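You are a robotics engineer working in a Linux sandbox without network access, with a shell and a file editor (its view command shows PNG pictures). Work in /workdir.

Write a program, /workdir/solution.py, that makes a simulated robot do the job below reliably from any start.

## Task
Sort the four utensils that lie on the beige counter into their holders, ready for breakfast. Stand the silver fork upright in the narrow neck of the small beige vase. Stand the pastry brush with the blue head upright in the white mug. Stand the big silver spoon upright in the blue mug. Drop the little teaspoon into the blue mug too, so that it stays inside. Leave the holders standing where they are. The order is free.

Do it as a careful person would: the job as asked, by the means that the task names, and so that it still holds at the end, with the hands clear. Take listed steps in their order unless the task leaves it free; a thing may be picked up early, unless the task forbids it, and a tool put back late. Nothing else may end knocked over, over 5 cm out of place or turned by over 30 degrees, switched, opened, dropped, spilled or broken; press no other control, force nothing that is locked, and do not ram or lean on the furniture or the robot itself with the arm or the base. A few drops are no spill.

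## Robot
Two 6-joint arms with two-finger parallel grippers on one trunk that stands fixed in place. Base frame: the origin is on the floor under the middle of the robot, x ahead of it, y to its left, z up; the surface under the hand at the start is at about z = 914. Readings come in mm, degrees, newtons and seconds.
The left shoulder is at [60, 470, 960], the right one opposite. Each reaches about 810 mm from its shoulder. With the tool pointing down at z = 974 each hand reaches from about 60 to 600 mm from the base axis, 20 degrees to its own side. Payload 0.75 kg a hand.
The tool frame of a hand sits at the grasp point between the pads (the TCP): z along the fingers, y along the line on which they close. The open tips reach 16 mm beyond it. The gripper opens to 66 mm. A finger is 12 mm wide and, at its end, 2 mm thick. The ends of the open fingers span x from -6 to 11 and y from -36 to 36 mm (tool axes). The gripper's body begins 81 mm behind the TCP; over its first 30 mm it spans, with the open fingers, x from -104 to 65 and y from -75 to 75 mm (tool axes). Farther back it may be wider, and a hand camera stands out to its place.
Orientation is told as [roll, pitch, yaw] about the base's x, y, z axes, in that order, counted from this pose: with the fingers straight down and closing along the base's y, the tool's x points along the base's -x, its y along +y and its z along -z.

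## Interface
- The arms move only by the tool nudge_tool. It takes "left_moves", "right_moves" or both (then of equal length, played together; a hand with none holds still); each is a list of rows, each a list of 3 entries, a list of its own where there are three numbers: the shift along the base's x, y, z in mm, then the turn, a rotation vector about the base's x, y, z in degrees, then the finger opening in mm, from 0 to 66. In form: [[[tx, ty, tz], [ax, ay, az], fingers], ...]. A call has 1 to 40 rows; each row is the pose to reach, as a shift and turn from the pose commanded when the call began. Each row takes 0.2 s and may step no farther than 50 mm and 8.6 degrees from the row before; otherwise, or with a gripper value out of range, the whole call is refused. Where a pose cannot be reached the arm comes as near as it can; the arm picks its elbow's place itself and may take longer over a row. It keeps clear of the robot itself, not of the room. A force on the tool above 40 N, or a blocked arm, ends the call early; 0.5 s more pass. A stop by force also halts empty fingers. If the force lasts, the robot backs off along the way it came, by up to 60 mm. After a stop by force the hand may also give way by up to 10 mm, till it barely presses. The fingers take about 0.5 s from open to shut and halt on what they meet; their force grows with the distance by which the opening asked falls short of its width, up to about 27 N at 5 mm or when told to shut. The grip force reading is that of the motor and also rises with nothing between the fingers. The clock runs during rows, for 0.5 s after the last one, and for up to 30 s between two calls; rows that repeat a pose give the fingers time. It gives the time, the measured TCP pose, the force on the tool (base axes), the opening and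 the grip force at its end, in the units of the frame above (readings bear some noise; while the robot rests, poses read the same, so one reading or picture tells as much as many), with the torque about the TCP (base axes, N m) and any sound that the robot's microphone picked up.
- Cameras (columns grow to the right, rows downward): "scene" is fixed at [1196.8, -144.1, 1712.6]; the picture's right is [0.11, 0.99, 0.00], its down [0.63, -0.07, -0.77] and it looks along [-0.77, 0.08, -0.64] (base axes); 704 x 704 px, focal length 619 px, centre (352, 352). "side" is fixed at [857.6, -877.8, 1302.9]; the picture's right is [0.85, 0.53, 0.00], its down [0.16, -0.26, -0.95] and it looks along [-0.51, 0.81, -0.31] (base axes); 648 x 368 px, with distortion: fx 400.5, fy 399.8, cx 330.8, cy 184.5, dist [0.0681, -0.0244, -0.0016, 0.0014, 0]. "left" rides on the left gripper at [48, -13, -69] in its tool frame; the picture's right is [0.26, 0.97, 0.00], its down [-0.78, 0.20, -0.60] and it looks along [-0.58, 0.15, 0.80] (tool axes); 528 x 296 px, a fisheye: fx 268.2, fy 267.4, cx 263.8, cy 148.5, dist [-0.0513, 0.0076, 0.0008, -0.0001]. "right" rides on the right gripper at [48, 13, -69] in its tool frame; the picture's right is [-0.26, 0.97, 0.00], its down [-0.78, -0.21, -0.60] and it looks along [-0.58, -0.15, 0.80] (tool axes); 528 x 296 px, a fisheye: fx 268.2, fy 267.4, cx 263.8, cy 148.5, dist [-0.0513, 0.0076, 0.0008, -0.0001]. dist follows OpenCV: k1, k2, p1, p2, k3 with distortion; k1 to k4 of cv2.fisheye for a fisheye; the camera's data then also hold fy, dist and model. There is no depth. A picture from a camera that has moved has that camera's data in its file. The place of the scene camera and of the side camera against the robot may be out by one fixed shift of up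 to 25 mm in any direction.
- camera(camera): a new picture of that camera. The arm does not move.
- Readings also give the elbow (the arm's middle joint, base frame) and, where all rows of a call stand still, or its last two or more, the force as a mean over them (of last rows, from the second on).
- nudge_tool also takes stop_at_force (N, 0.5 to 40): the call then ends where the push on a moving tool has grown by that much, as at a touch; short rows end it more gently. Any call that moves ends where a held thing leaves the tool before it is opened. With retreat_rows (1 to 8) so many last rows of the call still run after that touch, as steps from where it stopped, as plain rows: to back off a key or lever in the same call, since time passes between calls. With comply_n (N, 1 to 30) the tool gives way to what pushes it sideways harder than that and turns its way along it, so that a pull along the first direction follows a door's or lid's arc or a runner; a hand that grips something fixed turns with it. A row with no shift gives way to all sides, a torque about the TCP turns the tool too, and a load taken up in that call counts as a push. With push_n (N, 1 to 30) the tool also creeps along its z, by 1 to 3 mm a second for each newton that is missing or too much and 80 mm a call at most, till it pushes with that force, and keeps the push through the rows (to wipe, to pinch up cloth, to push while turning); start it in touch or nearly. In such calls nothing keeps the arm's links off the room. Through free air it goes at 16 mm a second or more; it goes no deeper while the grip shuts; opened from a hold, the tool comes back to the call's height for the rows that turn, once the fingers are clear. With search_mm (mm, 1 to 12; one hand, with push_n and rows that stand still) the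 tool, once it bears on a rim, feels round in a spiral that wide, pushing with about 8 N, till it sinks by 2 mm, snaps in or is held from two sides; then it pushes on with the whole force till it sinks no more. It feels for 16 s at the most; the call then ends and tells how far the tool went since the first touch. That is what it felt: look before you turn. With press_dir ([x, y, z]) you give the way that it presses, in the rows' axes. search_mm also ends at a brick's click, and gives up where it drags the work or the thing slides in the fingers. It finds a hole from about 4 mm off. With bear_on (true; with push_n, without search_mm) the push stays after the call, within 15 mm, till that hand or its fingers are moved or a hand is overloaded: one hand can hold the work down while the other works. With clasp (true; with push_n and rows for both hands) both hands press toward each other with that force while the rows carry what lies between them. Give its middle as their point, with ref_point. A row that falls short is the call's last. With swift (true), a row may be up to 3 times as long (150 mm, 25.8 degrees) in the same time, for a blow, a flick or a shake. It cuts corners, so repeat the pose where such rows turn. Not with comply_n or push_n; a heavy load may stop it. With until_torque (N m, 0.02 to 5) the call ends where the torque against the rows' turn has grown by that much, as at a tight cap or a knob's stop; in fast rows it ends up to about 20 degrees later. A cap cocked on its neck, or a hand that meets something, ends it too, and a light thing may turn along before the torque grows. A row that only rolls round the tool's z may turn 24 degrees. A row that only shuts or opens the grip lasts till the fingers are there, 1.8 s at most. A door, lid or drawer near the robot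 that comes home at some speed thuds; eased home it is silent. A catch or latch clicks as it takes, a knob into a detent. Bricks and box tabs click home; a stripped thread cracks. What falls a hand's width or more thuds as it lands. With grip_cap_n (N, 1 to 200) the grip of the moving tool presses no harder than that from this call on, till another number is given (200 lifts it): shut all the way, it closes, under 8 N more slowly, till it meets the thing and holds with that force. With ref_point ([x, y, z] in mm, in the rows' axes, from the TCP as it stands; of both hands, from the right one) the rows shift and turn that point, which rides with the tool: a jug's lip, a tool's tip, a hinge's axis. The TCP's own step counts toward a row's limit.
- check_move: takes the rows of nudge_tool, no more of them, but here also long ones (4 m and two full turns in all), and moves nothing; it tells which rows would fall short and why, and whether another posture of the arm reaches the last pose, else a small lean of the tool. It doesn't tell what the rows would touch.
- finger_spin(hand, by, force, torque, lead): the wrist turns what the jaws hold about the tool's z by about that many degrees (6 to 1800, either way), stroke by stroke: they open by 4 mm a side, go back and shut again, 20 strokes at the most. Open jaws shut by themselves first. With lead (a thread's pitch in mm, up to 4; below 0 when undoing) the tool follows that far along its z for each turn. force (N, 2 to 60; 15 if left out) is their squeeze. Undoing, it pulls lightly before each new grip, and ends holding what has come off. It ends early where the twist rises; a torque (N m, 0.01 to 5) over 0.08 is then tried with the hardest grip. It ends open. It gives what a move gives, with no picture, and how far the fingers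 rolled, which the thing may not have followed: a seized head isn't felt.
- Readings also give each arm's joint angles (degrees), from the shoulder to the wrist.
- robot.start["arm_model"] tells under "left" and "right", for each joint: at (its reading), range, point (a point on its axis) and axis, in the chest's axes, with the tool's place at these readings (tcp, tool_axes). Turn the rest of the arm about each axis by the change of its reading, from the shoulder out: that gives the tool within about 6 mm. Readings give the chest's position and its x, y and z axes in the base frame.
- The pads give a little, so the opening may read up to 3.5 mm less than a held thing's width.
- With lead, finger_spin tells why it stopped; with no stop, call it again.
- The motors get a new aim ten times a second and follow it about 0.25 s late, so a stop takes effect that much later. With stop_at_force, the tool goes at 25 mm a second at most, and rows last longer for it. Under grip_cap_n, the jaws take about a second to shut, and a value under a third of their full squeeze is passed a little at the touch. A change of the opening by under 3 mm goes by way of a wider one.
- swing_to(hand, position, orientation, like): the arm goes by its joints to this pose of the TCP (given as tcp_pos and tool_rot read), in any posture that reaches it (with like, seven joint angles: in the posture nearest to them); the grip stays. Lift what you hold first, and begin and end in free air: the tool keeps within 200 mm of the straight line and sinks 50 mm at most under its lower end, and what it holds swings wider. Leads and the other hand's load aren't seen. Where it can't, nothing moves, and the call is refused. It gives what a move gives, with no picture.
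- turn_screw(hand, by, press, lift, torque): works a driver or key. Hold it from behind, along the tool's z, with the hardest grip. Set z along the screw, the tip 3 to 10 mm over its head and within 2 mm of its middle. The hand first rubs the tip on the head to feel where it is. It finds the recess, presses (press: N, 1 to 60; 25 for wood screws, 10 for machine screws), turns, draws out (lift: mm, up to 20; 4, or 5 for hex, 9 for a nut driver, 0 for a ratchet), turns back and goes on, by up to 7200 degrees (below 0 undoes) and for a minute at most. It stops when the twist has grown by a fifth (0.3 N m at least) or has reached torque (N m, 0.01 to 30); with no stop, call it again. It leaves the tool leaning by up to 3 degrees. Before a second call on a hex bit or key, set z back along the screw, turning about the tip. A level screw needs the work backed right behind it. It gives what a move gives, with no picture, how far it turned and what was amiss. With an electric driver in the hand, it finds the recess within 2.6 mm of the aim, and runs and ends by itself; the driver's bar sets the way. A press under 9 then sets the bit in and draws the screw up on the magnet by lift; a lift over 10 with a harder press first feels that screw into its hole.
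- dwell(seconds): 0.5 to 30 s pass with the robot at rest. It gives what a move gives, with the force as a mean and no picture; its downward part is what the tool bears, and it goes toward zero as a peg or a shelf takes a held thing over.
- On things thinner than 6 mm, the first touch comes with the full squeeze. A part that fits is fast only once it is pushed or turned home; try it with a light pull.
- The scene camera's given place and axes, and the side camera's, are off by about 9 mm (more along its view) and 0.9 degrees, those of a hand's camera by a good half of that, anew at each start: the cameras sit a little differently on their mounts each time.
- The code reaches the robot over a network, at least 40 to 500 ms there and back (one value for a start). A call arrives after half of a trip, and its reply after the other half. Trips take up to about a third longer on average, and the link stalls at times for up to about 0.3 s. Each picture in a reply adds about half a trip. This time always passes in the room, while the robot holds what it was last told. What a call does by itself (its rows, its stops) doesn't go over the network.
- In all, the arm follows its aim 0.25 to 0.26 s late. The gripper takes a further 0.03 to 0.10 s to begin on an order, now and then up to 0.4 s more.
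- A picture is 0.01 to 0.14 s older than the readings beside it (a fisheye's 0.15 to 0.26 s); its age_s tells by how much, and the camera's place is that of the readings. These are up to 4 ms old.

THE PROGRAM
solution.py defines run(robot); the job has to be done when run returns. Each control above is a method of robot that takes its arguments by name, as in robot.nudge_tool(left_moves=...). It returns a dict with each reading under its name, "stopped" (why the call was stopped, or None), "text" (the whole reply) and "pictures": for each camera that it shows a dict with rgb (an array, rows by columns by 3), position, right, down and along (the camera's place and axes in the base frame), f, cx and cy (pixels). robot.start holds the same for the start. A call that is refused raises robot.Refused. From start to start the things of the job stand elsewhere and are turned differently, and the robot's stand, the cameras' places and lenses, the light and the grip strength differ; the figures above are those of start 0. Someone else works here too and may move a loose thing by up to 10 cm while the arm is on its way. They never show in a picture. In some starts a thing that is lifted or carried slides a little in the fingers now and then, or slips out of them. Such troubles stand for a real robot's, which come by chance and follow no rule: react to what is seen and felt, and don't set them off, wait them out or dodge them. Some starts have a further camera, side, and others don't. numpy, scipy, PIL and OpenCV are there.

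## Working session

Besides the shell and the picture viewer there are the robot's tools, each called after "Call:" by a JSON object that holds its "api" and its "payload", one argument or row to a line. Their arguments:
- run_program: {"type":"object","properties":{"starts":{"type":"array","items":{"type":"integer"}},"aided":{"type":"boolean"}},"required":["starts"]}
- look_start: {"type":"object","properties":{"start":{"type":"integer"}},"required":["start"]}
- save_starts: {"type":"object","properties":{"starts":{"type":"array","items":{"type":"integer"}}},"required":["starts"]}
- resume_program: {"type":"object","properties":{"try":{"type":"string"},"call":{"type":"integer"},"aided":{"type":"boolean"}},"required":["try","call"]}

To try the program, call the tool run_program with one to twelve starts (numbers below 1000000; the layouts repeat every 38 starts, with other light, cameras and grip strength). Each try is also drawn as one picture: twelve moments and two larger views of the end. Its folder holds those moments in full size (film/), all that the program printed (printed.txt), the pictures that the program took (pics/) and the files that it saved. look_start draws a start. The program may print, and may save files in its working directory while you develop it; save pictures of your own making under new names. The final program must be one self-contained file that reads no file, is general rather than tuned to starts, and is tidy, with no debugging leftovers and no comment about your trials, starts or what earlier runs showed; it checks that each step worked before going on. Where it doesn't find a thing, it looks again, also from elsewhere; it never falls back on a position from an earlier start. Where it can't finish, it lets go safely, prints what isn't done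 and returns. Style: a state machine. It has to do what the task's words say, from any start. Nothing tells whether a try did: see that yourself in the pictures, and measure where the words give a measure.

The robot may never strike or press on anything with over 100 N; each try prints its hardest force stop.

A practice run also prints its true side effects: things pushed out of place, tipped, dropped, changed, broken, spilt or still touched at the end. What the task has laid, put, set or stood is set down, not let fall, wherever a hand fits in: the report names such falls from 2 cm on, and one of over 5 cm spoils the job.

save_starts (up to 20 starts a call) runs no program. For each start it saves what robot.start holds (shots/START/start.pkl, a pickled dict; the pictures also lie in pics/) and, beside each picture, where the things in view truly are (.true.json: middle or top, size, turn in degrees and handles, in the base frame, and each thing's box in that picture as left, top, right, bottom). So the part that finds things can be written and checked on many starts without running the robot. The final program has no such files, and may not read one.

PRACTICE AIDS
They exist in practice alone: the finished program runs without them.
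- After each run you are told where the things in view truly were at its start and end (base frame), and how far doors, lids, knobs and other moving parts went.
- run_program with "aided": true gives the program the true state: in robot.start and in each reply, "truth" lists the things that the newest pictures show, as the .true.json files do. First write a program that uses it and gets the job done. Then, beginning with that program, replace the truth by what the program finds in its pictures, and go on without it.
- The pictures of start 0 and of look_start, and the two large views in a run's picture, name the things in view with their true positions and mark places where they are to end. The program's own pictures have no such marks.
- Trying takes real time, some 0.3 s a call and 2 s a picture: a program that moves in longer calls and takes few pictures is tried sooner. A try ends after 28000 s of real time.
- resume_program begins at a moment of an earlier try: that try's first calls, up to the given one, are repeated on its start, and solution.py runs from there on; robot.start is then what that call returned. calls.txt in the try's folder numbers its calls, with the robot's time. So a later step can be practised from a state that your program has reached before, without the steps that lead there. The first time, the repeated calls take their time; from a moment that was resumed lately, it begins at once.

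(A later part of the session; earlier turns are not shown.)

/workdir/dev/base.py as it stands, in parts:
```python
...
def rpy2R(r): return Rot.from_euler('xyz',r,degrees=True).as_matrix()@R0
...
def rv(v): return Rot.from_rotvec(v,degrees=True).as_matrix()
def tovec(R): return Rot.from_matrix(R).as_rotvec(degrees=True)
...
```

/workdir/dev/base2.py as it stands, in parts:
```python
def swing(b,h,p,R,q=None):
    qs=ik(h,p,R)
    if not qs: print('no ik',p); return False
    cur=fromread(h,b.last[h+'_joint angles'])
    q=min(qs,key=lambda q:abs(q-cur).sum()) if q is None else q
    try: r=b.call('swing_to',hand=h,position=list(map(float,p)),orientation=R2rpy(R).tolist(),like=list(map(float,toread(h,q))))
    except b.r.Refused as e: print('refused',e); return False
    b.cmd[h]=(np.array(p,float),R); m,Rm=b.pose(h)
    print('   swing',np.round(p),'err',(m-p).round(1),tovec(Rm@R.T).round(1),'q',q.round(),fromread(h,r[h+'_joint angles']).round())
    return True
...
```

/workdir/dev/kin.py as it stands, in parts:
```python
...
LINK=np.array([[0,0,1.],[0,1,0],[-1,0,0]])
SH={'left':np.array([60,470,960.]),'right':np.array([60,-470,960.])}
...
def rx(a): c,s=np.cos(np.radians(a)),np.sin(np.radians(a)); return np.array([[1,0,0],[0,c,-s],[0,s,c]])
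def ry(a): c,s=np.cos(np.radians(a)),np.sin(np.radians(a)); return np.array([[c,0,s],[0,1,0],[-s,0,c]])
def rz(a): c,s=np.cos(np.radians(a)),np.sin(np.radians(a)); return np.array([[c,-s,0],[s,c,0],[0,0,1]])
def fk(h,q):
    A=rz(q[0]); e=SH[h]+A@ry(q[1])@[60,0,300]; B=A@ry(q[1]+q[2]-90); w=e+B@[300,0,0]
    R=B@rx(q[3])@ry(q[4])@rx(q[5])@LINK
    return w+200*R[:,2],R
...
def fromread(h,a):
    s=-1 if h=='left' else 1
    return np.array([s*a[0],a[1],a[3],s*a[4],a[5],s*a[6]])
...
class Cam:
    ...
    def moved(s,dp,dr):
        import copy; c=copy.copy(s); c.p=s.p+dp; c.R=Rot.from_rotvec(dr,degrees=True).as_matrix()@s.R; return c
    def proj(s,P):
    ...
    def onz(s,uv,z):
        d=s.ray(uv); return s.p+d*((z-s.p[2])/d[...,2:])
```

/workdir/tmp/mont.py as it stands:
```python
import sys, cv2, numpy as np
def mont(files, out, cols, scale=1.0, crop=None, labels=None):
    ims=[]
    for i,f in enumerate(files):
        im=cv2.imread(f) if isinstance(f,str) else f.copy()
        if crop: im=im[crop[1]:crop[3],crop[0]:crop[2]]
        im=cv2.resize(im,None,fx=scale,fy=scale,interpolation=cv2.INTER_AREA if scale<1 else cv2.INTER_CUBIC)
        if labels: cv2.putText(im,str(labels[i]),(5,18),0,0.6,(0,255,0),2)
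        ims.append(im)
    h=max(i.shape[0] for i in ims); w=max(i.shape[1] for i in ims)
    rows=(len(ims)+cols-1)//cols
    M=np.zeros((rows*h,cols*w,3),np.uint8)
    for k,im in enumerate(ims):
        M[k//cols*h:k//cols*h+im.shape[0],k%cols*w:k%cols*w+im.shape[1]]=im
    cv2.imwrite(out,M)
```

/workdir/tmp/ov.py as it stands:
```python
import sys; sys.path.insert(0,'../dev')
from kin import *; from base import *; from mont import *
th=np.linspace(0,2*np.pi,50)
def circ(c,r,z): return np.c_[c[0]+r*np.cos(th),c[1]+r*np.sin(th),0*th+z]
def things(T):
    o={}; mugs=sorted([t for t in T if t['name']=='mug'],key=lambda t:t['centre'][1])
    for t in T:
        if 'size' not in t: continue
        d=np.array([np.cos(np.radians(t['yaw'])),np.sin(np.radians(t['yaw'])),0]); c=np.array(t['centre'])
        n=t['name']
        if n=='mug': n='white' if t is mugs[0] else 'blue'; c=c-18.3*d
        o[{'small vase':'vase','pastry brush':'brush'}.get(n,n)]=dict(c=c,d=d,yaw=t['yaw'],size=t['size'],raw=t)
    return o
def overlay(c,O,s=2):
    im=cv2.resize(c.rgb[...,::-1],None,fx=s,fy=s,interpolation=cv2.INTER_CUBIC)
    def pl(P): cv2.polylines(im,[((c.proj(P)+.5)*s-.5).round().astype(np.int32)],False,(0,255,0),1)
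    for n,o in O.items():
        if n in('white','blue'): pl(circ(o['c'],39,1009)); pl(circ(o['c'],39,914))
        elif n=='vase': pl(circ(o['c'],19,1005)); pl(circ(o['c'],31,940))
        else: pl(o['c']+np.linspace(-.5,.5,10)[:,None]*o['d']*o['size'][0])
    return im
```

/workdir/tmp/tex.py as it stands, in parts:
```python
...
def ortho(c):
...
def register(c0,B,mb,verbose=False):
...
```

```bash
cd /workdir/tmp; cat > collect.py <<'E'
from tex import *
for run in sys.argv[1:]:
    L=pickle.load(open(f'../runs/{run}/log.pkl','rb'))
    sc=Cam(L[0][2]['pictures']['scene']); B,mb=ortho(sc); out=[]; last=prev=L[0][2]
    for n,k,r in L:
        if 'right_tcp_pos' in r:
            if n!='dwell': prev=last
            last=r
        for h,p in r.get('pictures',{}).items():
            if h not in('left','right'): continue
            c=Cam(p); res,info=register(c,B,mb)
            if res is None or len(res[2])<12: print(h,'fail',info); continue
            c.rgb=None
            out.append(dict(h=h,cam=c,x=res[1],uv=res[2],suv=sc.proj(np.c_[res[3],np.full(len(res[3]),914)]),q=fromread(h,last[h+'_joint angles']),qprev=fromread(h,prev[h+'_joint angles']),p=np.array(last[h+'_tcp_pos']),R=rpy2R(last[h+'_tool_rot'])))
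            print(h,res[1].round(1),info[-1])
    sc.rgb=None
    pickle.dump((sc,out),open(f'reg_{run}.pkl','wb'))
E
python3 collect.py 003_start0 003_start12 | tail -40
```

```text
left [ 18.3 -12.2  14.4   1.3  -1.4  -1.9] (144, 132, 0.63, 0.64)
left [ 18.6 -10.5  12.4   0.3  -1.7  -1.9] (142, 127, 0.66, 0.65)
left [15.7  0.2  6.8  1.7  0.5 -2.2] (94, 90, 0.41, 0.57)
right [-11.7   0.8   7.8   4.9  -2.8   3.1] (114, 114, 0.24, 0.62)
left [-12.1  19.   22.4   0.3   0.2  -0.6] (91, 86, 0.14, 0.65)
right [-11.2  -6.2   8.4   4.9  -1.8   4.2] (122, 122, 0.17, 0.65)
right [-11.2  -6.2   8.4   4.9  -1.9   4.3] (137, 137, 0.18, 0.64)
right [-10.7  -5.9   8.8   4.9  -1.9   4.3] (158, 158, 0.19, 0.67)
right [-5.2 -1.2 12.   3.1  0.6  2.5] (180, 180, 0.21, 0.69)
right [ 2.1  4.4  1.  -0.2  5.4  1.1] (143, 134, 0.32, 0.62)
right [-2.6 -9.  20.2  4.2 -1.8  0.2] (125, 122, 0.17, 0.62)
right [0.4 2.2 0.5 1.2 5.  2.3] (158, 158, 0.27, 0.67)
right [0.6 0.3 2.7 2.8 3.2 3.4] (142, 141, 0.23, 0.61)
right [-7.8 -1.1 19.5  3.9  0.   2.6] (140, 139, 0.19, 0.68)
right [-1.5  1.7  5.6  1.2  3.3  2.4] (172, 172, 0.32, 0.69)
right [-5.3 -5.7 13.4  6.9 -2.   1. ] (117, 116, 0.11, 0.65)
right [-2.2 -2.4  9.5  4.   0.   3. ] (128, 127, 0.19, 0.64)
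right [-6.6  5.2 13.3  2.3  2.   2.6] (121, 117, 0.23, 0.63)
right [-3.2 -4.4 15.4  3.6 -0.1  0.5] (129, 125, 0.2, 0.68)
right [-5.4 -2.3 15.6  3.8 -0.1  2.5] (164, 162, 0.18, 0.66)
right [-2.2 -6.7 17.8  3.2 -2.2 -3.9] (87, 82, 0.16, 0.71)
right [-7.9  0.  16.2  5.5 -0.1  2.3] (113, 109, 0.13, 0.62)
right [-7.5  5.6 13.1  2.5  2.   2.3] (101, 95, 0.23, 0.62)
right [ 0.2 -1.3  2.3  3.   3.   3.7] (145, 140, 0.24, 0.68)
left [-10.1  16.2  21.1   0.3   0.1  -0.7] (125, 121, 0.11, 0.7)
left [-3.8 16.7 23.5  0.1  0.1 -0.8] (123, 121, 0.11, 0.71)
left [-10.8  16.   20.9   0.3   0.1  -1.1] (129, 126, 0.26, 0.7)
left [-6.4 17.1 23.8  0.1  0.1 -0.8] (145, 142, 0.1, 0.71)
left [-0.  28.8 16.3 -0.2 -0.4 -0.8] (97, 92, 0.19, 0.69)
left [-8.4 14.  22.9  0.2 -0.1 -1.1] (132, 132, 0.24, 0.68)
left [-7.  16.7 23.2  0.1  0.1 -0.9] (127, 126, 0.23, 0.66)
left [-9.2 10.3 22.6  0.2  0.1 -1. ] (178, 176, 0.25, 0.71)
left [-8.6 28.7 15.3  0.1 -0.5 -0.6] (98, 95, 0.15, 0.61)
left [ 1.3 30.4 17.8 -0.3 -0.3 -0.8] (89, 88, 0.26, 0.6)
left [-11.   10.9  22.8   0.2   0.2  -0.9] (149, 144, 0.21, 0.67)
left [ 2.6 24.8 22.3 -0.2 -0.3 -0.9] (129, 123, 0.28, 0.68)
left [-14.3   9.1  19.1   0.3   0.2  -0.8] (110, 109, 0.16, 0.68)
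left [-3.4 15.1 25.1  0.  -0.1 -1. ] (147, 147, 0.16, 0.72)
left [ 0.1 16.9 24.9 -0.  -0.  -0.9] (142, 139, 0.13, 0.7)
left [-0.2 30.2 18.6 -0.2 -0.4 -0.9] (98, 94, 0.22, 0.6)
```

```bash
cd /workdir/tmp; cat > fitm.py <<'E'
from tex import *
np.set_printoptions(suppress=True,linewidth=200,precision=2)
def links(h,q):
    A=rz(q[0]); e=SH[h]+A@ry(q[1])@[60,0,300]; B=A@ry(q[1]+q[2]-90); w=e+B@[300,0,0]
    C=B@rx(q[3]); D=C@ry(q[4]); R=D@rx(q[5])@LINK
    ax=np.array([[0,0,1.],A[:,1],A[:,1],B[:,0],C[:,1],D[:,0]]); pt=np.array([SH[h],SH[h],e,w,w,w])
    return ax,pt,e,w,R
def grav(h,q):
    ax,pt,e,w,R=links(h,q)
    ms=[(0.8,SH[h]+(e-SH[h])*0.7,1),(0.32,e+(w-e)*.5,2),(0.41,e+(w-e)*.83,3),(0.12,w+R[:,2]*45,4),(0.55,w+R[:,2]*105-R[:,0]*12,5)]
    return np.array([sum(np.cross(c-pt[j],[0,0,-9.81*m])@ax[j] for m,c,k in ms if k>=j)/1000 for j in range(6)])
def free(sc,V):
    # per picture pose in the frame of the scene camera with a free tilt
    def poses(t):
        s=sc.moved([0,0,0],[t[0],t[1],0]); r=[]
        for v in V:
            Q=s.onz(v['suv'],914)[:,:2]
            z=least_squares(lambda x:(v['cam'].moved(x[:3],x[3:]).onz(v['uv'],914)[:,:2]-Q).ravel(),v['x'],method='lm'); v['y']=z.x; r.append(z.fun)
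        return np.concatenate(r)
    z=least_squares(poses,[0,0],diff_step=None,x_scale=1,method='lm',max_nfev=12); print('tilt',z.x,'rms',z.fun.std()); poses(z.x); return z.x
if __name__=='__main__':
  for run in sys.argv[1:]:
    sc,V=pickle.load(open(f'reg_{run}.pkl','rb')); t=free(sc,V); pickle.dump((sc,V,t),open(f'free_{run}.pkl','wb'))
E
python3 fitm.py 003_start0 003_start12
cat > fit2.py <<'E'
from fitm import *
def run(name,model,show=False):
    sc,V,t=pickle.load(open(f'free_{name}.pkl','rb'))
    for v in V: v['g']=grav(v['h'],v['q']); v['c']=v['cam'].moved(v['y'][:3],v['y'][3:])
    keys=model; n=6*len(keys)
    def res(x,raw=False):
        out=[]
        for v in V:
            a=x[4:4+n] if v['h']=='left' else x[4+n:]
            P={k:a[6*i:6*i+6] for i,k in enumerate(keys)}; z=np.zeros(6)
            dq=P.get('off',z)+P.get('flex',z)*v['g']+P.get('lash',z)*np.tanh(v['g']/0.03)+P.get('dir',z)*np.sign(v['q']-v['qprev'])+P.get('gain',z)*v['q']/90
            p0,R0=fk(v['h'],v['q']); p1,R1=fk(v['h'],v['q']+dq)
            m=P.get('mount',z); lp=R0.T@(v['cam'].p-p0)+m[:3]; lR=rv(m[3:])@R0.T@v['cam'].R
            cp=p1+R1@lp; cR=R1@lR
            b=P.get('base',z); cp=SH[v['h']]+rv(b[3:])@(cp-SH[v['h']])+b[:3]; cR=rv(b[3:])@cR
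            o=np.array([500,0,914]); tp=o+rz(x[2])@(v['c'].p-o)*(1+x[3]/1000)+[x[0],x[1],0]; tR=rz(x[2])@v['c'].R
            out.append(np.r_[tp-cp,tovec(tR@cR.T)])
        out=np.array(out)
        return out if raw else np.r_[(out*[1,1,1,4,4,4]).ravel(),x[4:]*0.05]
    z=least_squares(res,np.zeros(4+2*n),method='lm'); r=res(z.x,True)
    print(name,model,'gauge',z.x[:4])
    for k,h in enumerate(('left','right')):
        print('  ',h,'rms',np.sqrt((r[[v['h']==h for v in V]]**2).mean(0)))
        for i,key in enumerate(keys): print('      ',key,z.x[4+k*n+6*i:4+k*n+6*i+6])
    if show:
        for v,e in zip(V,r): print(v['h'][0],v['q'].round(),v['g'],e)
if __name__=='__main__':
  for name in ('003_start0','003_start12'):
    run(name,['off','mount']); run(name,['off','mount','flex','lash','dir'])
E
python3 fit2.py
```

```text
tilt [0.   0.01] rms 0.480775853378408
tilt [-0.  0.] rms 0.22645028167940848
003_start0 ['off', 'mount'] gauge [-12.13  16.67   0.48 -31.59]
   left rms [1.03 0.97 1.1  0.23 0.15 0.13]
       off [ 0.55  0.31 -0.22 -0.5   0.63 -2.32]
       mount [ 4.81 -1.93 -2.85 -0.03  0.03  5.27]
   right rms [0.92 0.89 1.11 0.14 0.19 0.1 ]
       off [-0.2  -0.21 -0.13  1.15  0.41  6.07]
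       mount [-4.65 -2.17  5.81  0.51 -0.15 -8.87]
003_start0 ['off', 'mount', 'flex', 'lash', 'dir'] gauge [-11.68  16.33   0.42 -31.39]
   left rms [0.87 0.97 1.13 0.18 0.12 0.13]
       off [ 0.57  0.49 -0.27 -0.53  4.4  -2.02]
       mount [ 5.2  -2.24 -3.67 -0.09 -0.03  5.  ]
       flex [ 0.   -0.06  0.04 -0.66 -0.18 -3.05]
       lash [ 0.    0.49 -0.27  0.1  -3.81  0.09]
       dir [-0.05  0.03  0.01  0.04  0.01 -0.04]
   right rms [0.94 0.89 1.01 0.13 0.15 0.1 ]
       off [-0.25 -0.07 -0.6   1.14  1.13  6.11]
       mount [-4.55 -2.18  5.79  0.49 -0.09 -8.91]
       flex [ 0.   -0.01  0.3   0.6   0.32 -8.44]
       lash [ 0.   -0.07 -0.6  -0.11 -0.78  0.38]
       dir [-0.01 -0.03 -0.05 -0.02  0.06 -0.  ]
003_start12 ['off', 'mount'] gauge [  5.29  -3.76   0.86 -19.62]
   left rms [1.03 1.08 0.43 0.12 0.12 0.1 ]
       off [ 0.93  0.07  0.14 -0.31 -0.2  13.25]
       mount [  8.26 -15.51 -15.62  -0.64   0.25 -12.53]
   right rms [1.08 0.86 1.52 0.14 0.14 0.16]
       off [ -1.56  -0.35  -0.31   5.42  -1.77 -16.59]
       mount [-4.82 10.32 -0.25  0.1  -0.25 12.99]
003_start12 ['off', 'mount', 'flex', 'lash', 'dir'] gauge [  5.99  -3.88   0.91 -21.47]
   left rms [0.68 0.84 0.45 0.11 0.09 0.11]
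       off [ 0.96  0.27  0.23 -0.32 -8.02  9.99]
       mount [  9.9  -12.84 -16.36  -0.62   0.24  -9.27]
       flex [ 0.   -0.03 -0.11 -0.41 -0.   -2.31]
       lash [0.   0.27 0.23 0.08 7.71 0.09]
       dir [-0.08 -0.03 -0.06 -0.02 -0.01 -0.04]
   right rms [0.86 0.73 1.03 0.14 0.12 0.18]
       off [ -1.63   0.26   0.42   5.48  -7.   -13.29]
       mount [-3.67  7.83 -0.02  0.09 -0.28  9.61]
       flex [ 0.   -0.11 -0.37 -0.62  0.16  0.94]
       lash [ 0.    0.26  0.42  0.24  5.27 -0.29]
       dir [ 0.02  0.   -0.08 -0.   -0.06  0.04]
```

```bash
cd /workdir/tmp; python3 - <<'E'
from mont import *
import glob
fs=[]
for r in ('004_start0','004_start12'):
    fs+=[f for f in sorted(glob.glob(f'../runs/{r}/pics/*.png')) if ('left' in f or 'right' in f) and '000_' not in f]
print(len(fs))
mont(fs[:32],'m1.png',4,0.9,labels=[f[11:13]+f[-16:-4] for f in fs])
E
```

```text
33
```

View /workdir/tmp/m1.png

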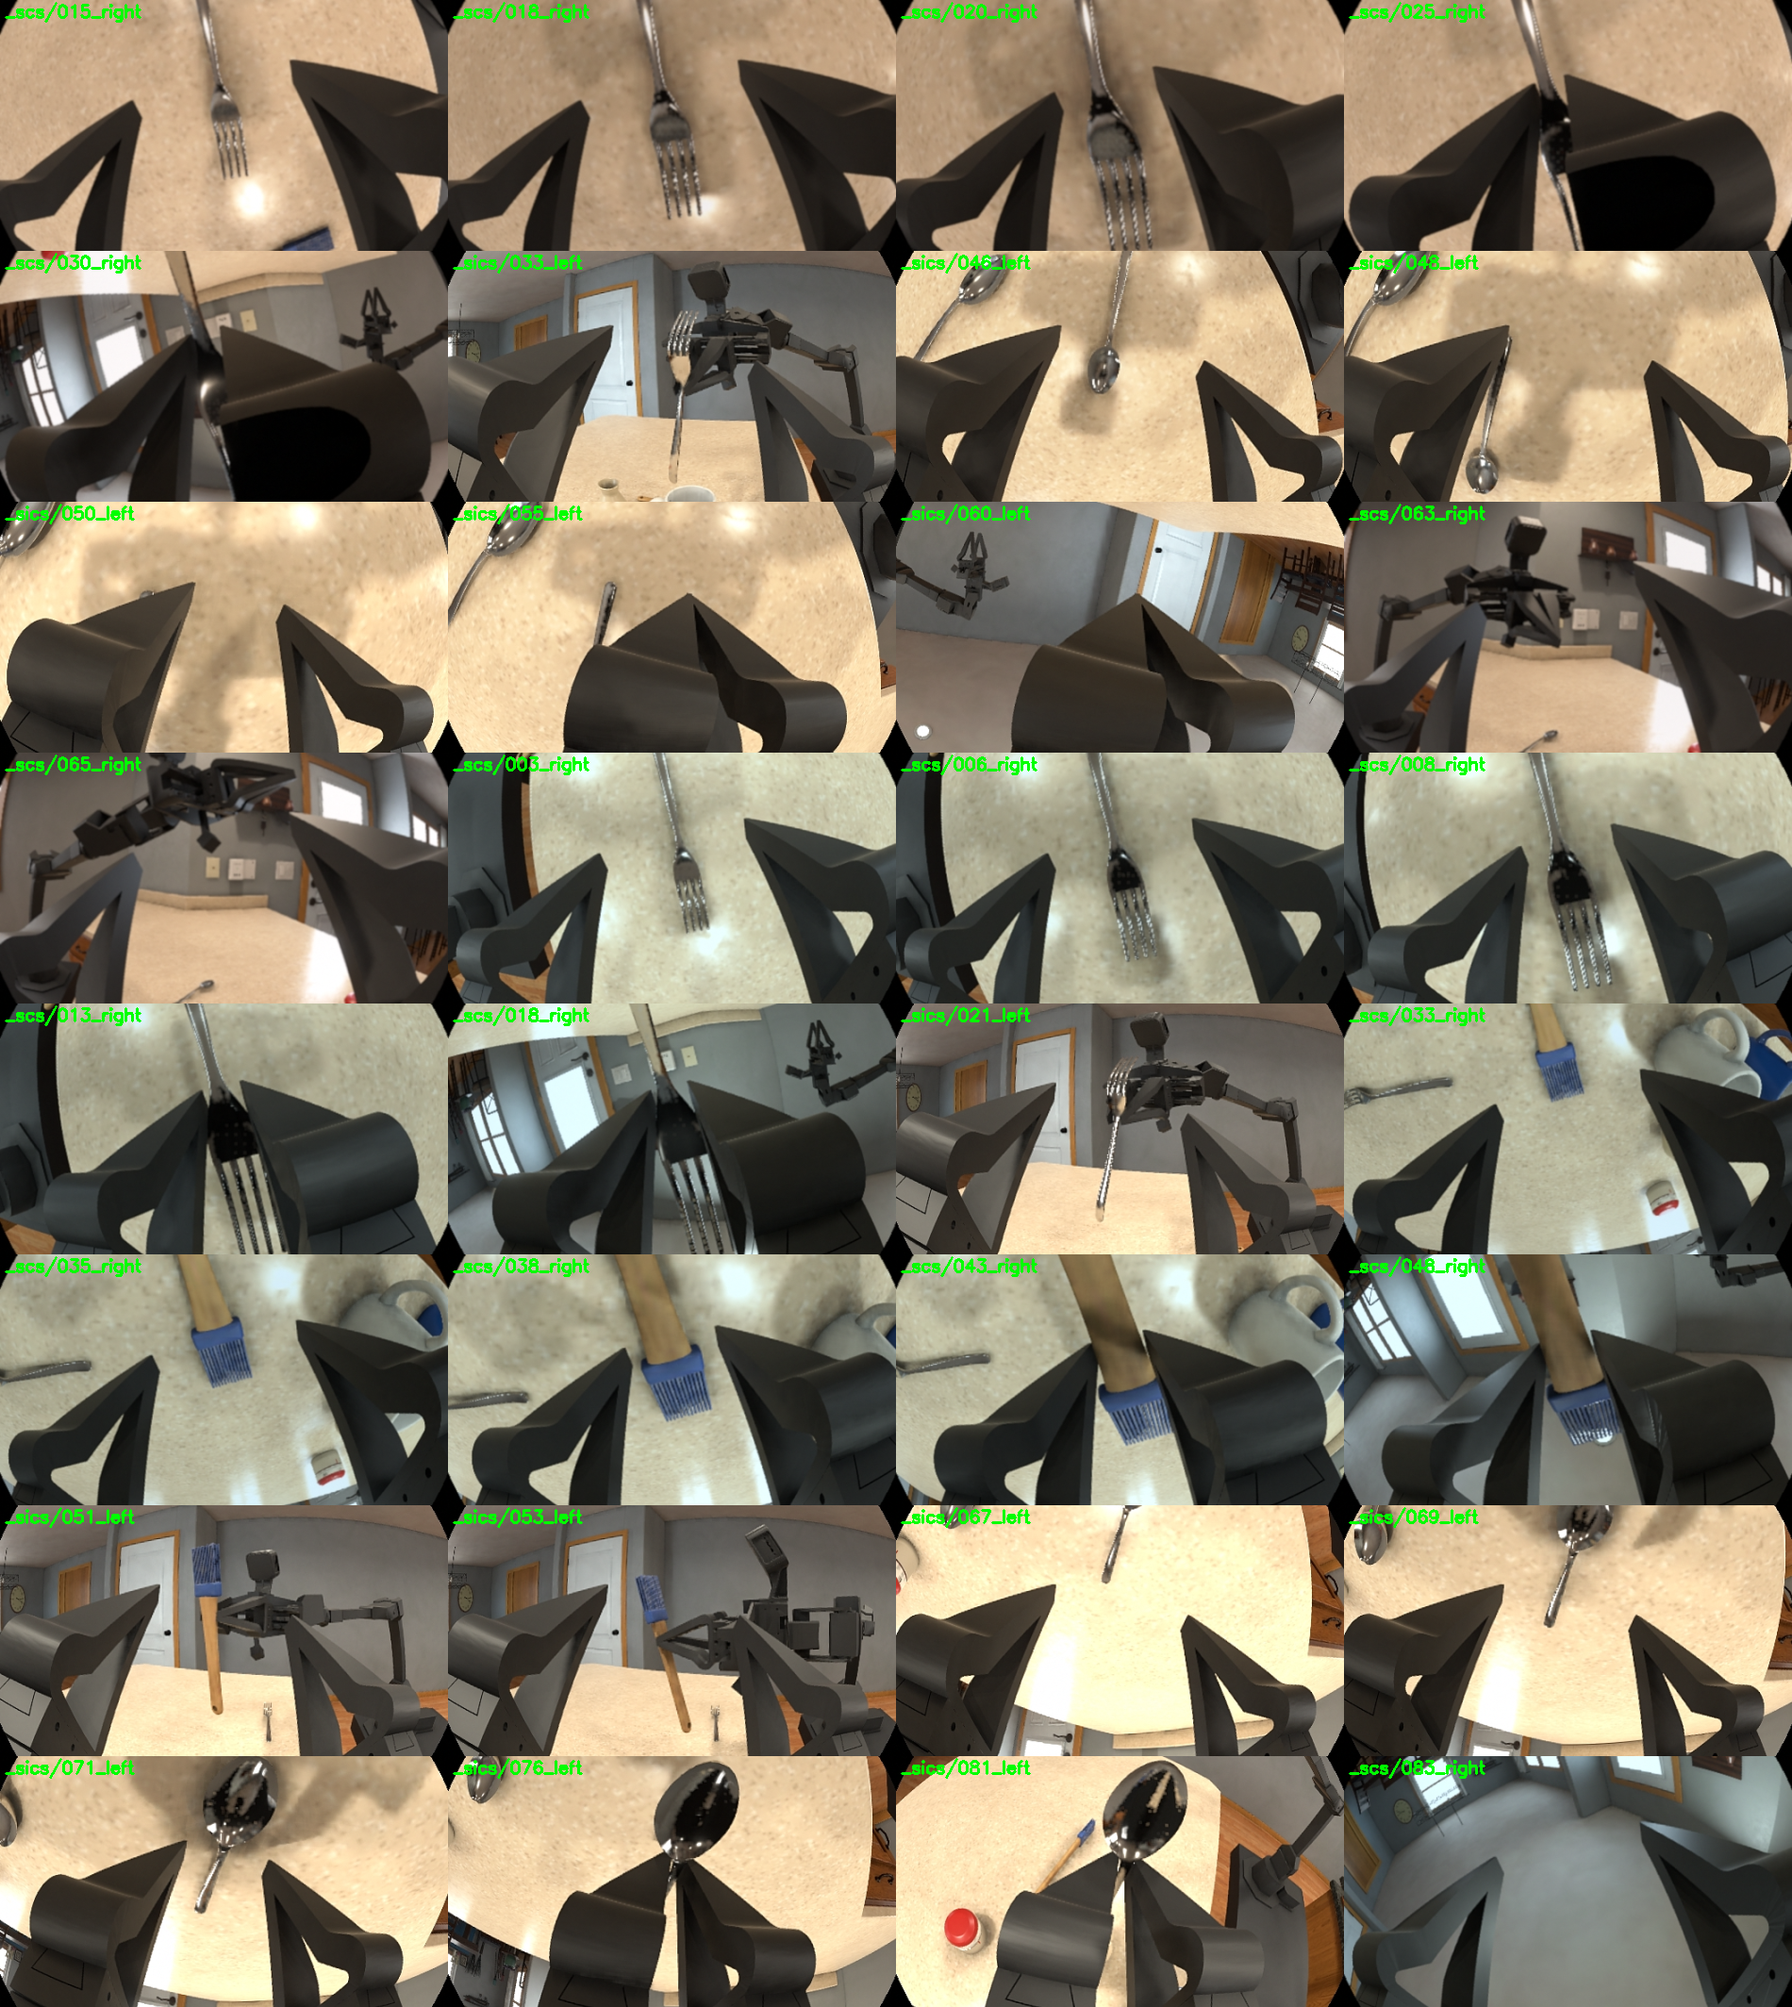

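```bash
cd /workdir; mkdir -p src; cat > src/a_geom.py <<'E'
import itertools
from dataclasses import dataclass, field, replace

import cv2
import numpy as np
from scipy.optimize import least_squares, minimize
from scipy.spatial.transform import Rotation

# Lengths are in mm and angles in degrees, in the robot's base frame.
COUNTER = 914.0
UP = np.array([0.0, 0.0, 1.0])
HANDS = ("left", "right")
OTHER = {"left": "right", "right": "left"}
SIDE = {"left": 1.0, "right": -1.0}


# ------------------------------------------------------------------ geometry

def sind(a):
    return np.sin(np.radians(a))


def cosd(a):
    return np.cos(np.radians(a))


def norm(v):
    return np.linalg.norm(v, axis=-1)


def unit(v):
    v = np.asarray(v, float)
    return v / (norm(v)[..., None] + 1e-12)


def wrap(a):
    return (a + 180.0) % 360.0 - 180.0


def heading(a):
    """Level unit vector(s) at the angle a from the base's x."""
    a = np.asarray(a, float)
    return np.stack([cosd(a), sind(a), np.zeros_like(a)], -1)


def bearing(v):
    return np.degrees(np.arctan2(v[..., 1], v[..., 0]))


def about(axis, a):
    """Rotation matrix (or a stack of them) about the axis 0, 1 or 2."""
    a = np.asarray(a, float)
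    i, j = (axis + 1) % 3, (axis + 2) % 3
    m = np.zeros(a.shape + (3, 3))
    m[..., axis, axis] = 1.0
    m[..., i, i] = m[..., j, j] = cosd(a)
    m[..., j, i] = sind(a)
    m[..., i, j] = -sind(a)
    return m


def turn(vector):
    return Rotation.from_rotvec(vector, degrees=True).as_matrix()


def turn_vector(matrix):
    return Rotation.from_matrix(matrix).as_rotvec(degrees=True)


def frame(z, x_hint):
    """Axes (as columns) with the given z, and x as near to the hint as can be."""
    z = unit(z)
    y = unit(np.cross(z, x_hint))
    return np.stack([np.cross(y, z), y, np.broadcast_to(z, y.shape)], -1)


class Pose:
    """A place p and axes R, or stacks of them."""

    def __init__(self, p, R):
        self.p, self.R = np.asarray(p, float), np.asarray(R, float)

    def __matmul__(self, other):
        return Pose(self.p + (self.R @ other.p[..., None])[..., 0], self.R @ other.R)

    def __getitem__(self, index):
        return Pose(self.p[index], self.R[index])

    def inverse(self):
        back = np.swapaxes(self.R, -1, -2)
        return Pose(-(back @ self.p[..., None])[..., 0], back)

    def apply(self, points):
        return np.asarray(points, float) @ np.swapaxes(self.R, -1, -2) + self.p[..., None, :]

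    def point(self, local):
        return self.p + self.R @ np.asarray(local, float)

    def shifted(self, shift):
        return Pose(self.p + shift, self.R)

    def adjusted(self, change):
        """Shifted by change[:3] and turned about its own place by change[3:]."""
        return Pose(self.p + change[:3], turn(change[3:]) @ self.R)


# ---------------------------------------------------------------- kinematics

TOOL_DOWN = np.diag([-1.0, 1.0, -1.0])
TOOL_IN_LINK = np.array([[0.0, 0.0, 1.0], [0.0, 1.0, 0.0], [-1.0, 0.0, 0.0]])
UPPER_ARM = np.array([60.0, 0.0, 300.0])
FOREARM = 300.0
WRIST_TO_TCP = 200.0
SHOULDER = {hand: np.array([60.0, 470.0 * SIDE[hand], 960.0]) for hand in HANDS}


def arm_joints(hand, q):
    """Elbow, wrist and the forearm's axes for joint angles q (waist first)."""
    waist = about(2, q[..., 0])
    elbow = SHOULDER[hand] + waist @ about(1, q[..., 1]) @ UPPER_ARM
    forearm = waist @ about(1, q[..., 1] + q[..., 2] - 90.0)
    return elbow, elbow + FOREARM * forearm[..., 0], forearm


def forward(hand, q):
    _, wrist, forearm = arm_joints(hand, q)
    R = forearm @ about(0, q[..., 3]) @ about(1, q[..., 4]) @ about(0, q[..., 5]) @ TOOL_IN_LINK
    return Pose(wrist + WRIST_TO_TCP * R[..., 2], R)


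def inverse(hand, pose):
    """Joint angles with the wrist bent the positive way; out of reach, the arm is straight."""
    w = pose.p - WRIST_TO_TCP * pose.R[..., 2] - SHOULDER[hand]
    upper, span = norm(UPPER_ARM), norm(w)
    crank = np.degrees(np.arctan2(UPPER_ARM[0], UPPER_ARM[2]))

    def corner(a, b, opposite):
        return np.degrees(np.arccos(np.clip((a * a + b * b - opposite ** 2) / (2 * a * b), -1, 1)))

    waist = bearing(w)
    shoulder = np.degrees(np.arctan2(norm(w[..., :2]), w[..., 2])) - corner(upper, span, FOREARM) - crank
    elbow = 180.0 - corner(upper, FOREARM, span) + crank
    forearm = about(2, waist) @ about(1, shoulder + elbow - 90.0)
    W = np.swapaxes(forearm, -1, -2) @ pose.R @ TOOL_IN_LINK.T
    wrist = np.degrees([np.arctan2(W[..., 1, 0], -W[..., 2, 0]),
                        np.arccos(np.clip(W[..., 0, 0], -1, 1)),
                        np.arctan2(W[..., 0, 1], W[..., 0, 2])])
    return np.stack([waist, shoulder, elbow, *wrist], -1)


def read_pose(reply, hand):
    R = Rotation.from_euler("xyz", reply[f"{hand}_tool_rot"], degrees=True).as_matrix()
    return Pose(reply[f"{hand}_tcp_pos"], R @ TOOL_DOWN)


# ------------------------------------------------------------------- cameras

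class View:
    """One picture with the lens and the pose of its camera."""

    def __init__(self, name, picture):
        self.name = name
        self.rgb = np.ascontiguousarray(picture["rgb"])
        axes = np.column_stack([picture["right"], picture["down"], picture["along"]])
        self.stated = Pose(picture["position"], Rotation.from_matrix(axes).as_matrix())
        self.pose = self.stated
        self.focal = np.array([picture["f"], picture.get("fy", picture["f"])], float)
        self.centre = np.array([picture["cx"], picture["cy"]], float) - 0.5
        self.fisheye = picture["dist"] if picture.get("model") == "fisheye" else None
        self.joints = {}
        self.cache = {}

    def stretch(self, angle):
        return np.polyval([*self.fisheye[::-1], 1.0], angle * angle)

    def project(self, points, pose=None):
        pose = pose or self.pose
        v = (np.asarray(points, float) - pose.p) @ pose.R
        if self.fisheye is None:
            flat = v[..., :2] / np.maximum(v[..., 2:], 1e-3)
        else:
            radius = np.hypot(v[..., 0], v[..., 1]) + 1e-9
            angle = np.arctan2(radius, v[..., 2])
            flat = v[..., :2] * (angle * self.stretch(np.minimum(angle, 1.5)) / radius)[..., None]
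        return flat * self.focal + self.centre

    def rays(self, pixels):
        """Unit rays in the camera's own axes."""
        flat = (np.asarray(pixels, float) - self.centre) / self.focal
        if self.fisheye is None:
            return unit(np.concatenate([flat, np.ones_like(flat[..., :1])], -1))
        angle = radius = norm(flat)[..., None] + 1e-9
        for _ in range(8):
            angle = radius / self.stretch(angle)
        return np.concatenate([flat * np.sin(angle) / radius, np.cos(angle)], -1)

    def pixel_size(self, points):
        return norm(points - self.pose.p) / self.focal[0]


def hit_level(pose, rays, height=COUNTER):
    d = rays @ pose.R.T
    return pose.p + d * ((height - pose.p[2]) / np.minimum(d[..., 2:], -1e-3))


def sample(image, pixels, how=cv2.INTER_LINEAR):
    """Image values at pixel places of any shape; zero outside the picture."""
    flat = np.clip(pixels.reshape(-1, 2), -1e4, 1e4).astype(np.float32)
    count = len(flat)
    flat = np.resize(flat, (-(-count // 512), 512, 2))
    values = cv2.remap(image, flat, None, how)
    return values.reshape((-1,) + image.shape[2:])[:count].reshape(pixels.shape[:-1] + image.shape[2:])


def blur(image, sigma):
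    return cv2.GaussianBlur(image, (0, 0), sigma)


def grow(mask, radius):
    disc = cv2.getStructuringElement(cv2.MORPH_ELLIPSE, (2 * radius + 1,) * 2)
    return cv2.dilate(mask.astype(np.uint8), disc) > 0


class Chart:
    """A level grid over the counter, on which pictures are laid out as if seen from above."""

    def __init__(self, step, low=(220.0, -780.0), high=(940.0, 780.0)):
        self.step, self.low = step, np.array(low, float)
        axes = [np.arange(a, b, step) for a, b in zip(low, high)]
        self.xy = np.stack(np.meshgrid(*axes, indexing="ij"), -1)
        self.shape = self.xy.shape[:2]

    def points(self, height=COUNTER):
        return np.concatenate([self.xy, np.full(self.shape + (1,), height)], -1)

    def at(self, image, xy):
        return sample(image, ((xy[..., :2] - self.low) / self.step)[..., ::-1])
E
cat > src/b_calib.py <<'E'


# --------------------------------------------------------------- calibration

SPECKLE_CHART = Chart(1.25)
PATCH = 20
SCENE_DOUBT = [20.0, 20.0, 20.0, 1.0, 1.0, 1.0]
JOINT_DOUBT = [1.5, 0.5, 0.5, 4.0, 3.0, 4.0]
MOUNT_DOUBT = [5.0, 5.0, 5.0, 0.5, 0.5, 0.5]


def speckle(view, pose):
    """The counter's fine grain as the view shows it from above, and where it shows it."""
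    rgb = view.rgb.astype(np.float32)
    light = rgb.mean(2)
    plain = (light > 0.55 * np.percentile(light, 80)) & (rgb.min(2) < 250) & (rgb[..., 2] > 0.45 * rgb[..., 0])
    plain = ~grow(~np.pad(plain, 1), 2)[1:-1, 1:-1]
    points = SPECKLE_CHART.points()
    pixels = view.project(points, pose)
    smear = norm(points - pose.p) ** 2 / abs(pose.p[2] - COUNTER) / view.focal[0]
    mask = (sample(plain.astype(np.uint8), pixels, cv2.INTER_NEAREST) * (smear < 3.5)).astype(np.float32)
    grey = sample(np.log(rgb + 8) @ np.float32([0.2, 0.35, 0.45]), pixels, cv2.INTER_CUBIC)

    def smooth(image, sigma):
        return blur(image * mask, sigma) / (blur(mask, sigma) + 1e-4)

    grain = smooth(grey, 0.9) - smooth(grey, 3.0)
    grain /= np.sqrt(smooth(grain * grain, 8.0)) + 1e-3
    return np.clip(grain, -2.5, 2.5) * mask, mask


def match_patches(seen, reference, reach):
    """Where patches of one grain map lie in another: two arrays of counter places."""
    (grain, mask), (known, known_mask) = seen, reference
    cover = cv2.blur(mask * known_mask, (2 * PATCH, 2 * PATCH))
    pairs = []
    for i, j in itertools.product(*(range(PATCH, n - PATCH, 24) for n in grain.shape)):
        if cover[i, j] < 0.6:
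            continue
        top, left = max(0, i - PATCH - reach), max(0, j - PATCH - reach)
        fit = cv2.matchTemplate(known[top:i + PATCH + reach, left:j + PATCH + reach],
                                grain[i - PATCH:i + PATCH, j - PATCH:j + PATCH], cv2.TM_CCORR)
        a, b = np.unravel_index(fit.argmax(), fit.shape)
        if 0 < a < fit.shape[0] - 1 and 0 < b < fit.shape[1] - 1 and fit[a, b] > 0.2 * 4 * PATCH ** 2:
            di, dj = ((lo - hi) / (2 * (lo - 2 * mid + hi) - 1e-6)
                      for lo, mid, hi in (fit[a - 1:a + 2, b], fit[a, b - 1:b + 2]))
            pairs.append([[i, j], [top + PATCH + a + di, left + PATCH + b + dj]])
    pairs = SPECKLE_CHART.low + SPECKLE_CHART.step * np.reshape(pairs, (-1, 2, 2))
    return pairs[:, 0], pairs[:, 1]


def on_counter(xy):
    return np.concatenate([xy, np.full(xy.shape[:-1] + (1,), COUNTER)], -1)


class Calibration:
    """Errors of the joints, of the hand cameras' mounts and of the scene camera's pose.

    They are fitted so that the counter's grain lies at the same places in all pictures.
    """

    def __init__(self, start):
        self.doubt = np.array(SCENE_DOUBT + 2 * (JOINT_DOUBT + MOUNT_DOUBT))
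        self.errors = np.zeros(len(self.doubt))
        self.mount = {hand: read_pose(start, hand).inverse() @ View(hand, start["pictures"][hand]).stated
                      for hand in HANDS}
        self.scene = self.reference = self.reference_pose = None
        self.ties = []

    def arm_errors(self, hand, errors=None):
        """The joints' offsets and the mount's error."""
        return (self.errors if errors is None else errors)[6:].reshape(2, 2, 6)[HANDS.index(hand)]

    def offsets(self, hand):
        return self.arm_errors(hand)[0]

    def camera_on_tool(self, hand, errors=None):
        return self.mount[hand].adjusted(self.arm_errors(hand, errors)[1])

    def camera_pose(self, view, errors=None):
        errors = self.errors if errors is None else errors
        if view.name not in HANDS:
            return view.stated.adjusted(errors[:6])
        q = view.joints[view.name] + self.arm_errors(view.name, errors)[0]
        return forward(view.name, q) @ self.camera_on_tool(view.name, errors)

    def set_reference(self, scene):
        self.scene, self.reference_pose = scene, self.camera_pose(scene)
        self.reference = speckle(scene, self.reference_pose)

    def register(self, view, reaches):
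        """Pairs of rays, of a hand's view and of the scene camera, that meet on the counter."""
        guess = pose = self.camera_pose(view)
        for reach in reaches:
            here, there = match_patches(speckle(view, pose), self.reference, reach)
            if len(here) < 6:
                return None
            _, agree = cv2.estimateAffine2D(here.astype(np.float32), there.astype(np.float32),
                                            ransacReprojThreshold=3.0, maxIters=5000)
            agree = agree.ravel() > 0
            rays, there = unit(on_counter(here[agree]) - pose.p) @ pose.R, on_counter(there[agree])

            def misfit(change):
                miss = hit_level(guess.adjusted(change), rays) - there
                return np.r_[miss[:, :2].ravel(), change / [30, 30, 30, 5, 5, 5]]

            begin = np.r_[pose.p - guess.p, turn_vector(pose.R @ guess.R.T)]
            pose = guess.adjusted(least_squares(misfit, begin, loss="soft_l1").x)
        good = norm(hit_level(pose, rays) - there) < 1.5
        if good.sum() < 12:
            return None
        return rays[good], unit(there[good] - self.reference_pose.p) @ self.reference_pose.R

    def learn(self, view):
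        """Take a hand camera's picture into the fit; False if it shows too little counter."""
        count = sum(tie[0].name == view.name for tie in self.ties)
        pairs = self.register(view, (48, 10, 4) if count < 3 else (12, 4))
        if pairs is None:
            return False
        keep = np.linspace(0, len(pairs[0]) - 1, min(len(pairs[0]), 30)).astype(int)
        self.ties.append((view, pairs[0][keep], pairs[1][keep]))

        def misfit(errors):
            scene = self.camera_pose(self.scene, errors)
            miss = np.concatenate([(hit_level(self.camera_pose(seen, errors), rays) - hit_level(scene, scene_rays))[:, :2]
                                   for seen, rays, scene_rays in self.ties]).ravel() / 1.5
            return np.r_[miss / (1 + (miss / 2) ** 2) ** 0.25, errors / self.doubt]

        self.errors = least_squares(misfit, self.errors, method="lm", x_scale=self.doubt, max_nfev=300).x
        return True
E
cat > tmp/lib.py <<'E'
import glob, pickle, sys, json, time, os
sys.path.insert(0,'/workdir/tmp')
for _f in sorted(glob.glob('/workdir/src/[a-z]_*.py')): exec(compile(open(_f).read(),_f,'exec'))
from mont import mont
np.set_printoptions(suppress=True,linewidth=200,precision=2)
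def things(T):
    o={}; mugs=sorted([t for t in T if t['name']=='mug'],key=lambda t:t['centre'][1])
    for t in T:
        if 'size' not in t: continue
        d=heading(t['yaw']); c=np.array(t['centre']); n=t['name']
        if n=='mug': n='white' if t is mugs[0] else 'blue'; c=c-18.3*d
        o[{'small vase':'vase','pastry brush':'brush'}.get(n,n)]=dict(c=c,d=d,yaw=t['yaw'],size=t['size'],raw=t)
    return o
def load_views(run,learn=True):
    L=pickle.load(open(f'/workdir/runs/{run}/log.pkl','rb')); start=L[0][2]
    cal=Calibration(start); views=[]; last=start
    for n,k,r in L:
        if 'right_tcp_pos' in r: last=r
        for name,p in r.get('pictures',{}).items():
            if name=='side': continue
            v=View(name,p); v.joints={h:inverse(h,read_pose(last,h)) for h in HANDS}; v.truth=r.get('truth'); v.grip={h:last[h+'_grip_width'] for h in HANDS}
            if name in HANDS: v.joints[name]=inverse(name,v.stated@cal.mount[name].inverse())
            views.append(v)
    cal.set_reference([v for v in views if v.name=='scene'][0])
    if learn:
        for v in views:
            if v.name in HANDS: v.ok=cal.learn(v)
        for v in views: v.pose=cal.camera_pose(v)
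    return cal,views,start
E
cd tmp; cat > t1.py <<'E'
from lib import *
for run in ('003_start0','003_start12'):
    cal,views,start=load_views(run,False)
    hv={h:[v for v in views if v.name==h] for h in HANDS}
    order=[hv[h][i] for i in [0]+list(range(4,17)) for h in HANDS]
    hist=[]
    for v in order:
        t=time.time(); ok=cal.learn(v); hist.append(cal.errors.copy()); 
    print(cal.errors.reshape(5,6), time.time()-t)
    sc=cal.camera_pose(cal.scene)
    print('rms',[round(float(np.sqrt(((hit_level(cal.camera_pose(s),r)-hit_level(sc,sr))**2).sum(1).mean())),1) for s,r,sr in cal.ties])
    rng=np.random.default_rng(0)
    Q=np.c_[rng.uniform(-50,0,50),rng.uniform(10,50,50),rng.uniform(30,90,50),rng.uniform(-70,70,50),rng.uniform(20,100,50),rng.uniform(-170,170,50)]
    for i,e in enumerate(hist[:14]):
        print(i+1,[round(float(norm(forward(h,Q+cal.arm_errors(h,e)[0]).p-forward(h,Q+cal.offsets(h)).p).mean()),1) for h in HANDS], (hit_level(cal.camera_pose(cal.scene,e),np.array([0,0,1.]))-hit_level(sc,np.array([0,0,1.]))))
    for v in views: v.pose=cal.camera_pose(v)
    pickle.dump((cal.errors,[(v.name,v.pose.p,v.pose.R) for v in views]),open(f'cal_{run}.pkl','wb'))
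E
python3 t1.py
```

```text
[[-25.27  22.56 -33.49   0.3    0.65   0.45]
 [  0.66  -0.16   0.19  -0.56   0.58   3.08]
 [  2.42  -5.23  -1.47   0.26   0.22   0.09]
 [ -0.09   0.1   -0.47   1.     0.4   -2.62]
 [ -5.85   4.87   6.07   0.59  -0.12  -0.09]] 0.5259959697723389
rms [0.3, 0.4, 0.5, 0.3, 0.5, 0.4, 0.3, 0.4, 0.3, 0.6, 0.3, 0.4, 0.3]
1 [11.7, 2.9] [ 1.18 -9.36  0.  ]
2 [7.7, 3.4] [-0.57 -2.32  0.  ]
3 [3.8, 2.3] [-1.03 -0.81  0.  ]
4 [5.5, 7.5] [1.   0.17 0.  ]
5 [0.7, 1.0] [1.01 0.68 0.  ]
6 [0.8, 0.3] [1.08 0.73 0.  ]
7 [0.8, 0.3] [1.08 0.73 0.  ]
8 [0.8, 0.2] [1.13 0.63 0.  ]
9 [0.8, 0.2] [1.13 0.63 0.  ]
10 [0.8, 0.2] [1.13 0.63 0.  ]
11 [0.8, 0.2] [1.13 0.63 0.  ]
12 [0.8, 0.2] [1.13 0.63 0.  ]
13 [0.3, 0.1] [0.37 0.09 0.  ]
14 [0.3, 0.1] [0.37 0.09 0.  ]
[[  2.05  11.77 -20.63  -0.37   0.37   1.27]
 [  0.73   0.05   0.05  -0.1   -0.01   0.3 ]
 [ 13.17  -4.32 -15.49  -0.35   0.16   0.01]
 [ -1.32  -0.08  -0.55   5.11  -1.58  -3.43]
 [  0.38   1.75  -2.52   0.38  -0.14  -0.07]] 1.82413649559021
rms [1.2, 1.8, 0.5, 1.0, 0.5, 0.9, 1.1, 0.8, 0.3, 1.5, 0.4, 2.1, 1.0, 2.2, 0.7, 0.7, 0.5, 1.3, 0.3, 0.6, 0.5, 0.8, 0.7, 1.0, 0.5, 0.6, 0.4, 0.6]
1 [9.9, 14.2] [2.45 6.79 0.  ]
2 [9.9, 15.4] [ 5.79  5.58 -0.  ]
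3 [8.6, 8.5] [ 5.4  -0.85 -0.  ]
4 [6.7, 5.4] [ 3.54  1.15 -0.  ]
5 [3.1, 9.5] [-0.95 -1.98 -0.  ]
6 [2.4, 1.9] [ 1.04  0.21 -0.  ]
7 [1.0, 2.0] [-0.6  -0.62 -0.  ]
8 [0.9, 1.0] [-0.4  -1.18 -0.  ]
9 [0.8, 1.2] [-0.18 -1.26 -0.  ]
10 [1.1, 0.9] [-0.58  0.09 -0.  ]
11 [1.0, 0.8] [-0.54  0.05 -0.  ]
12 [0.7, 1.7] [-0.   0.6 -0. ]
13 [0.7, 1.2] [ 0.07  0.19 -0.  ]
14 [0.4, 0.6] [-0.16  0.02  0.  ]
```

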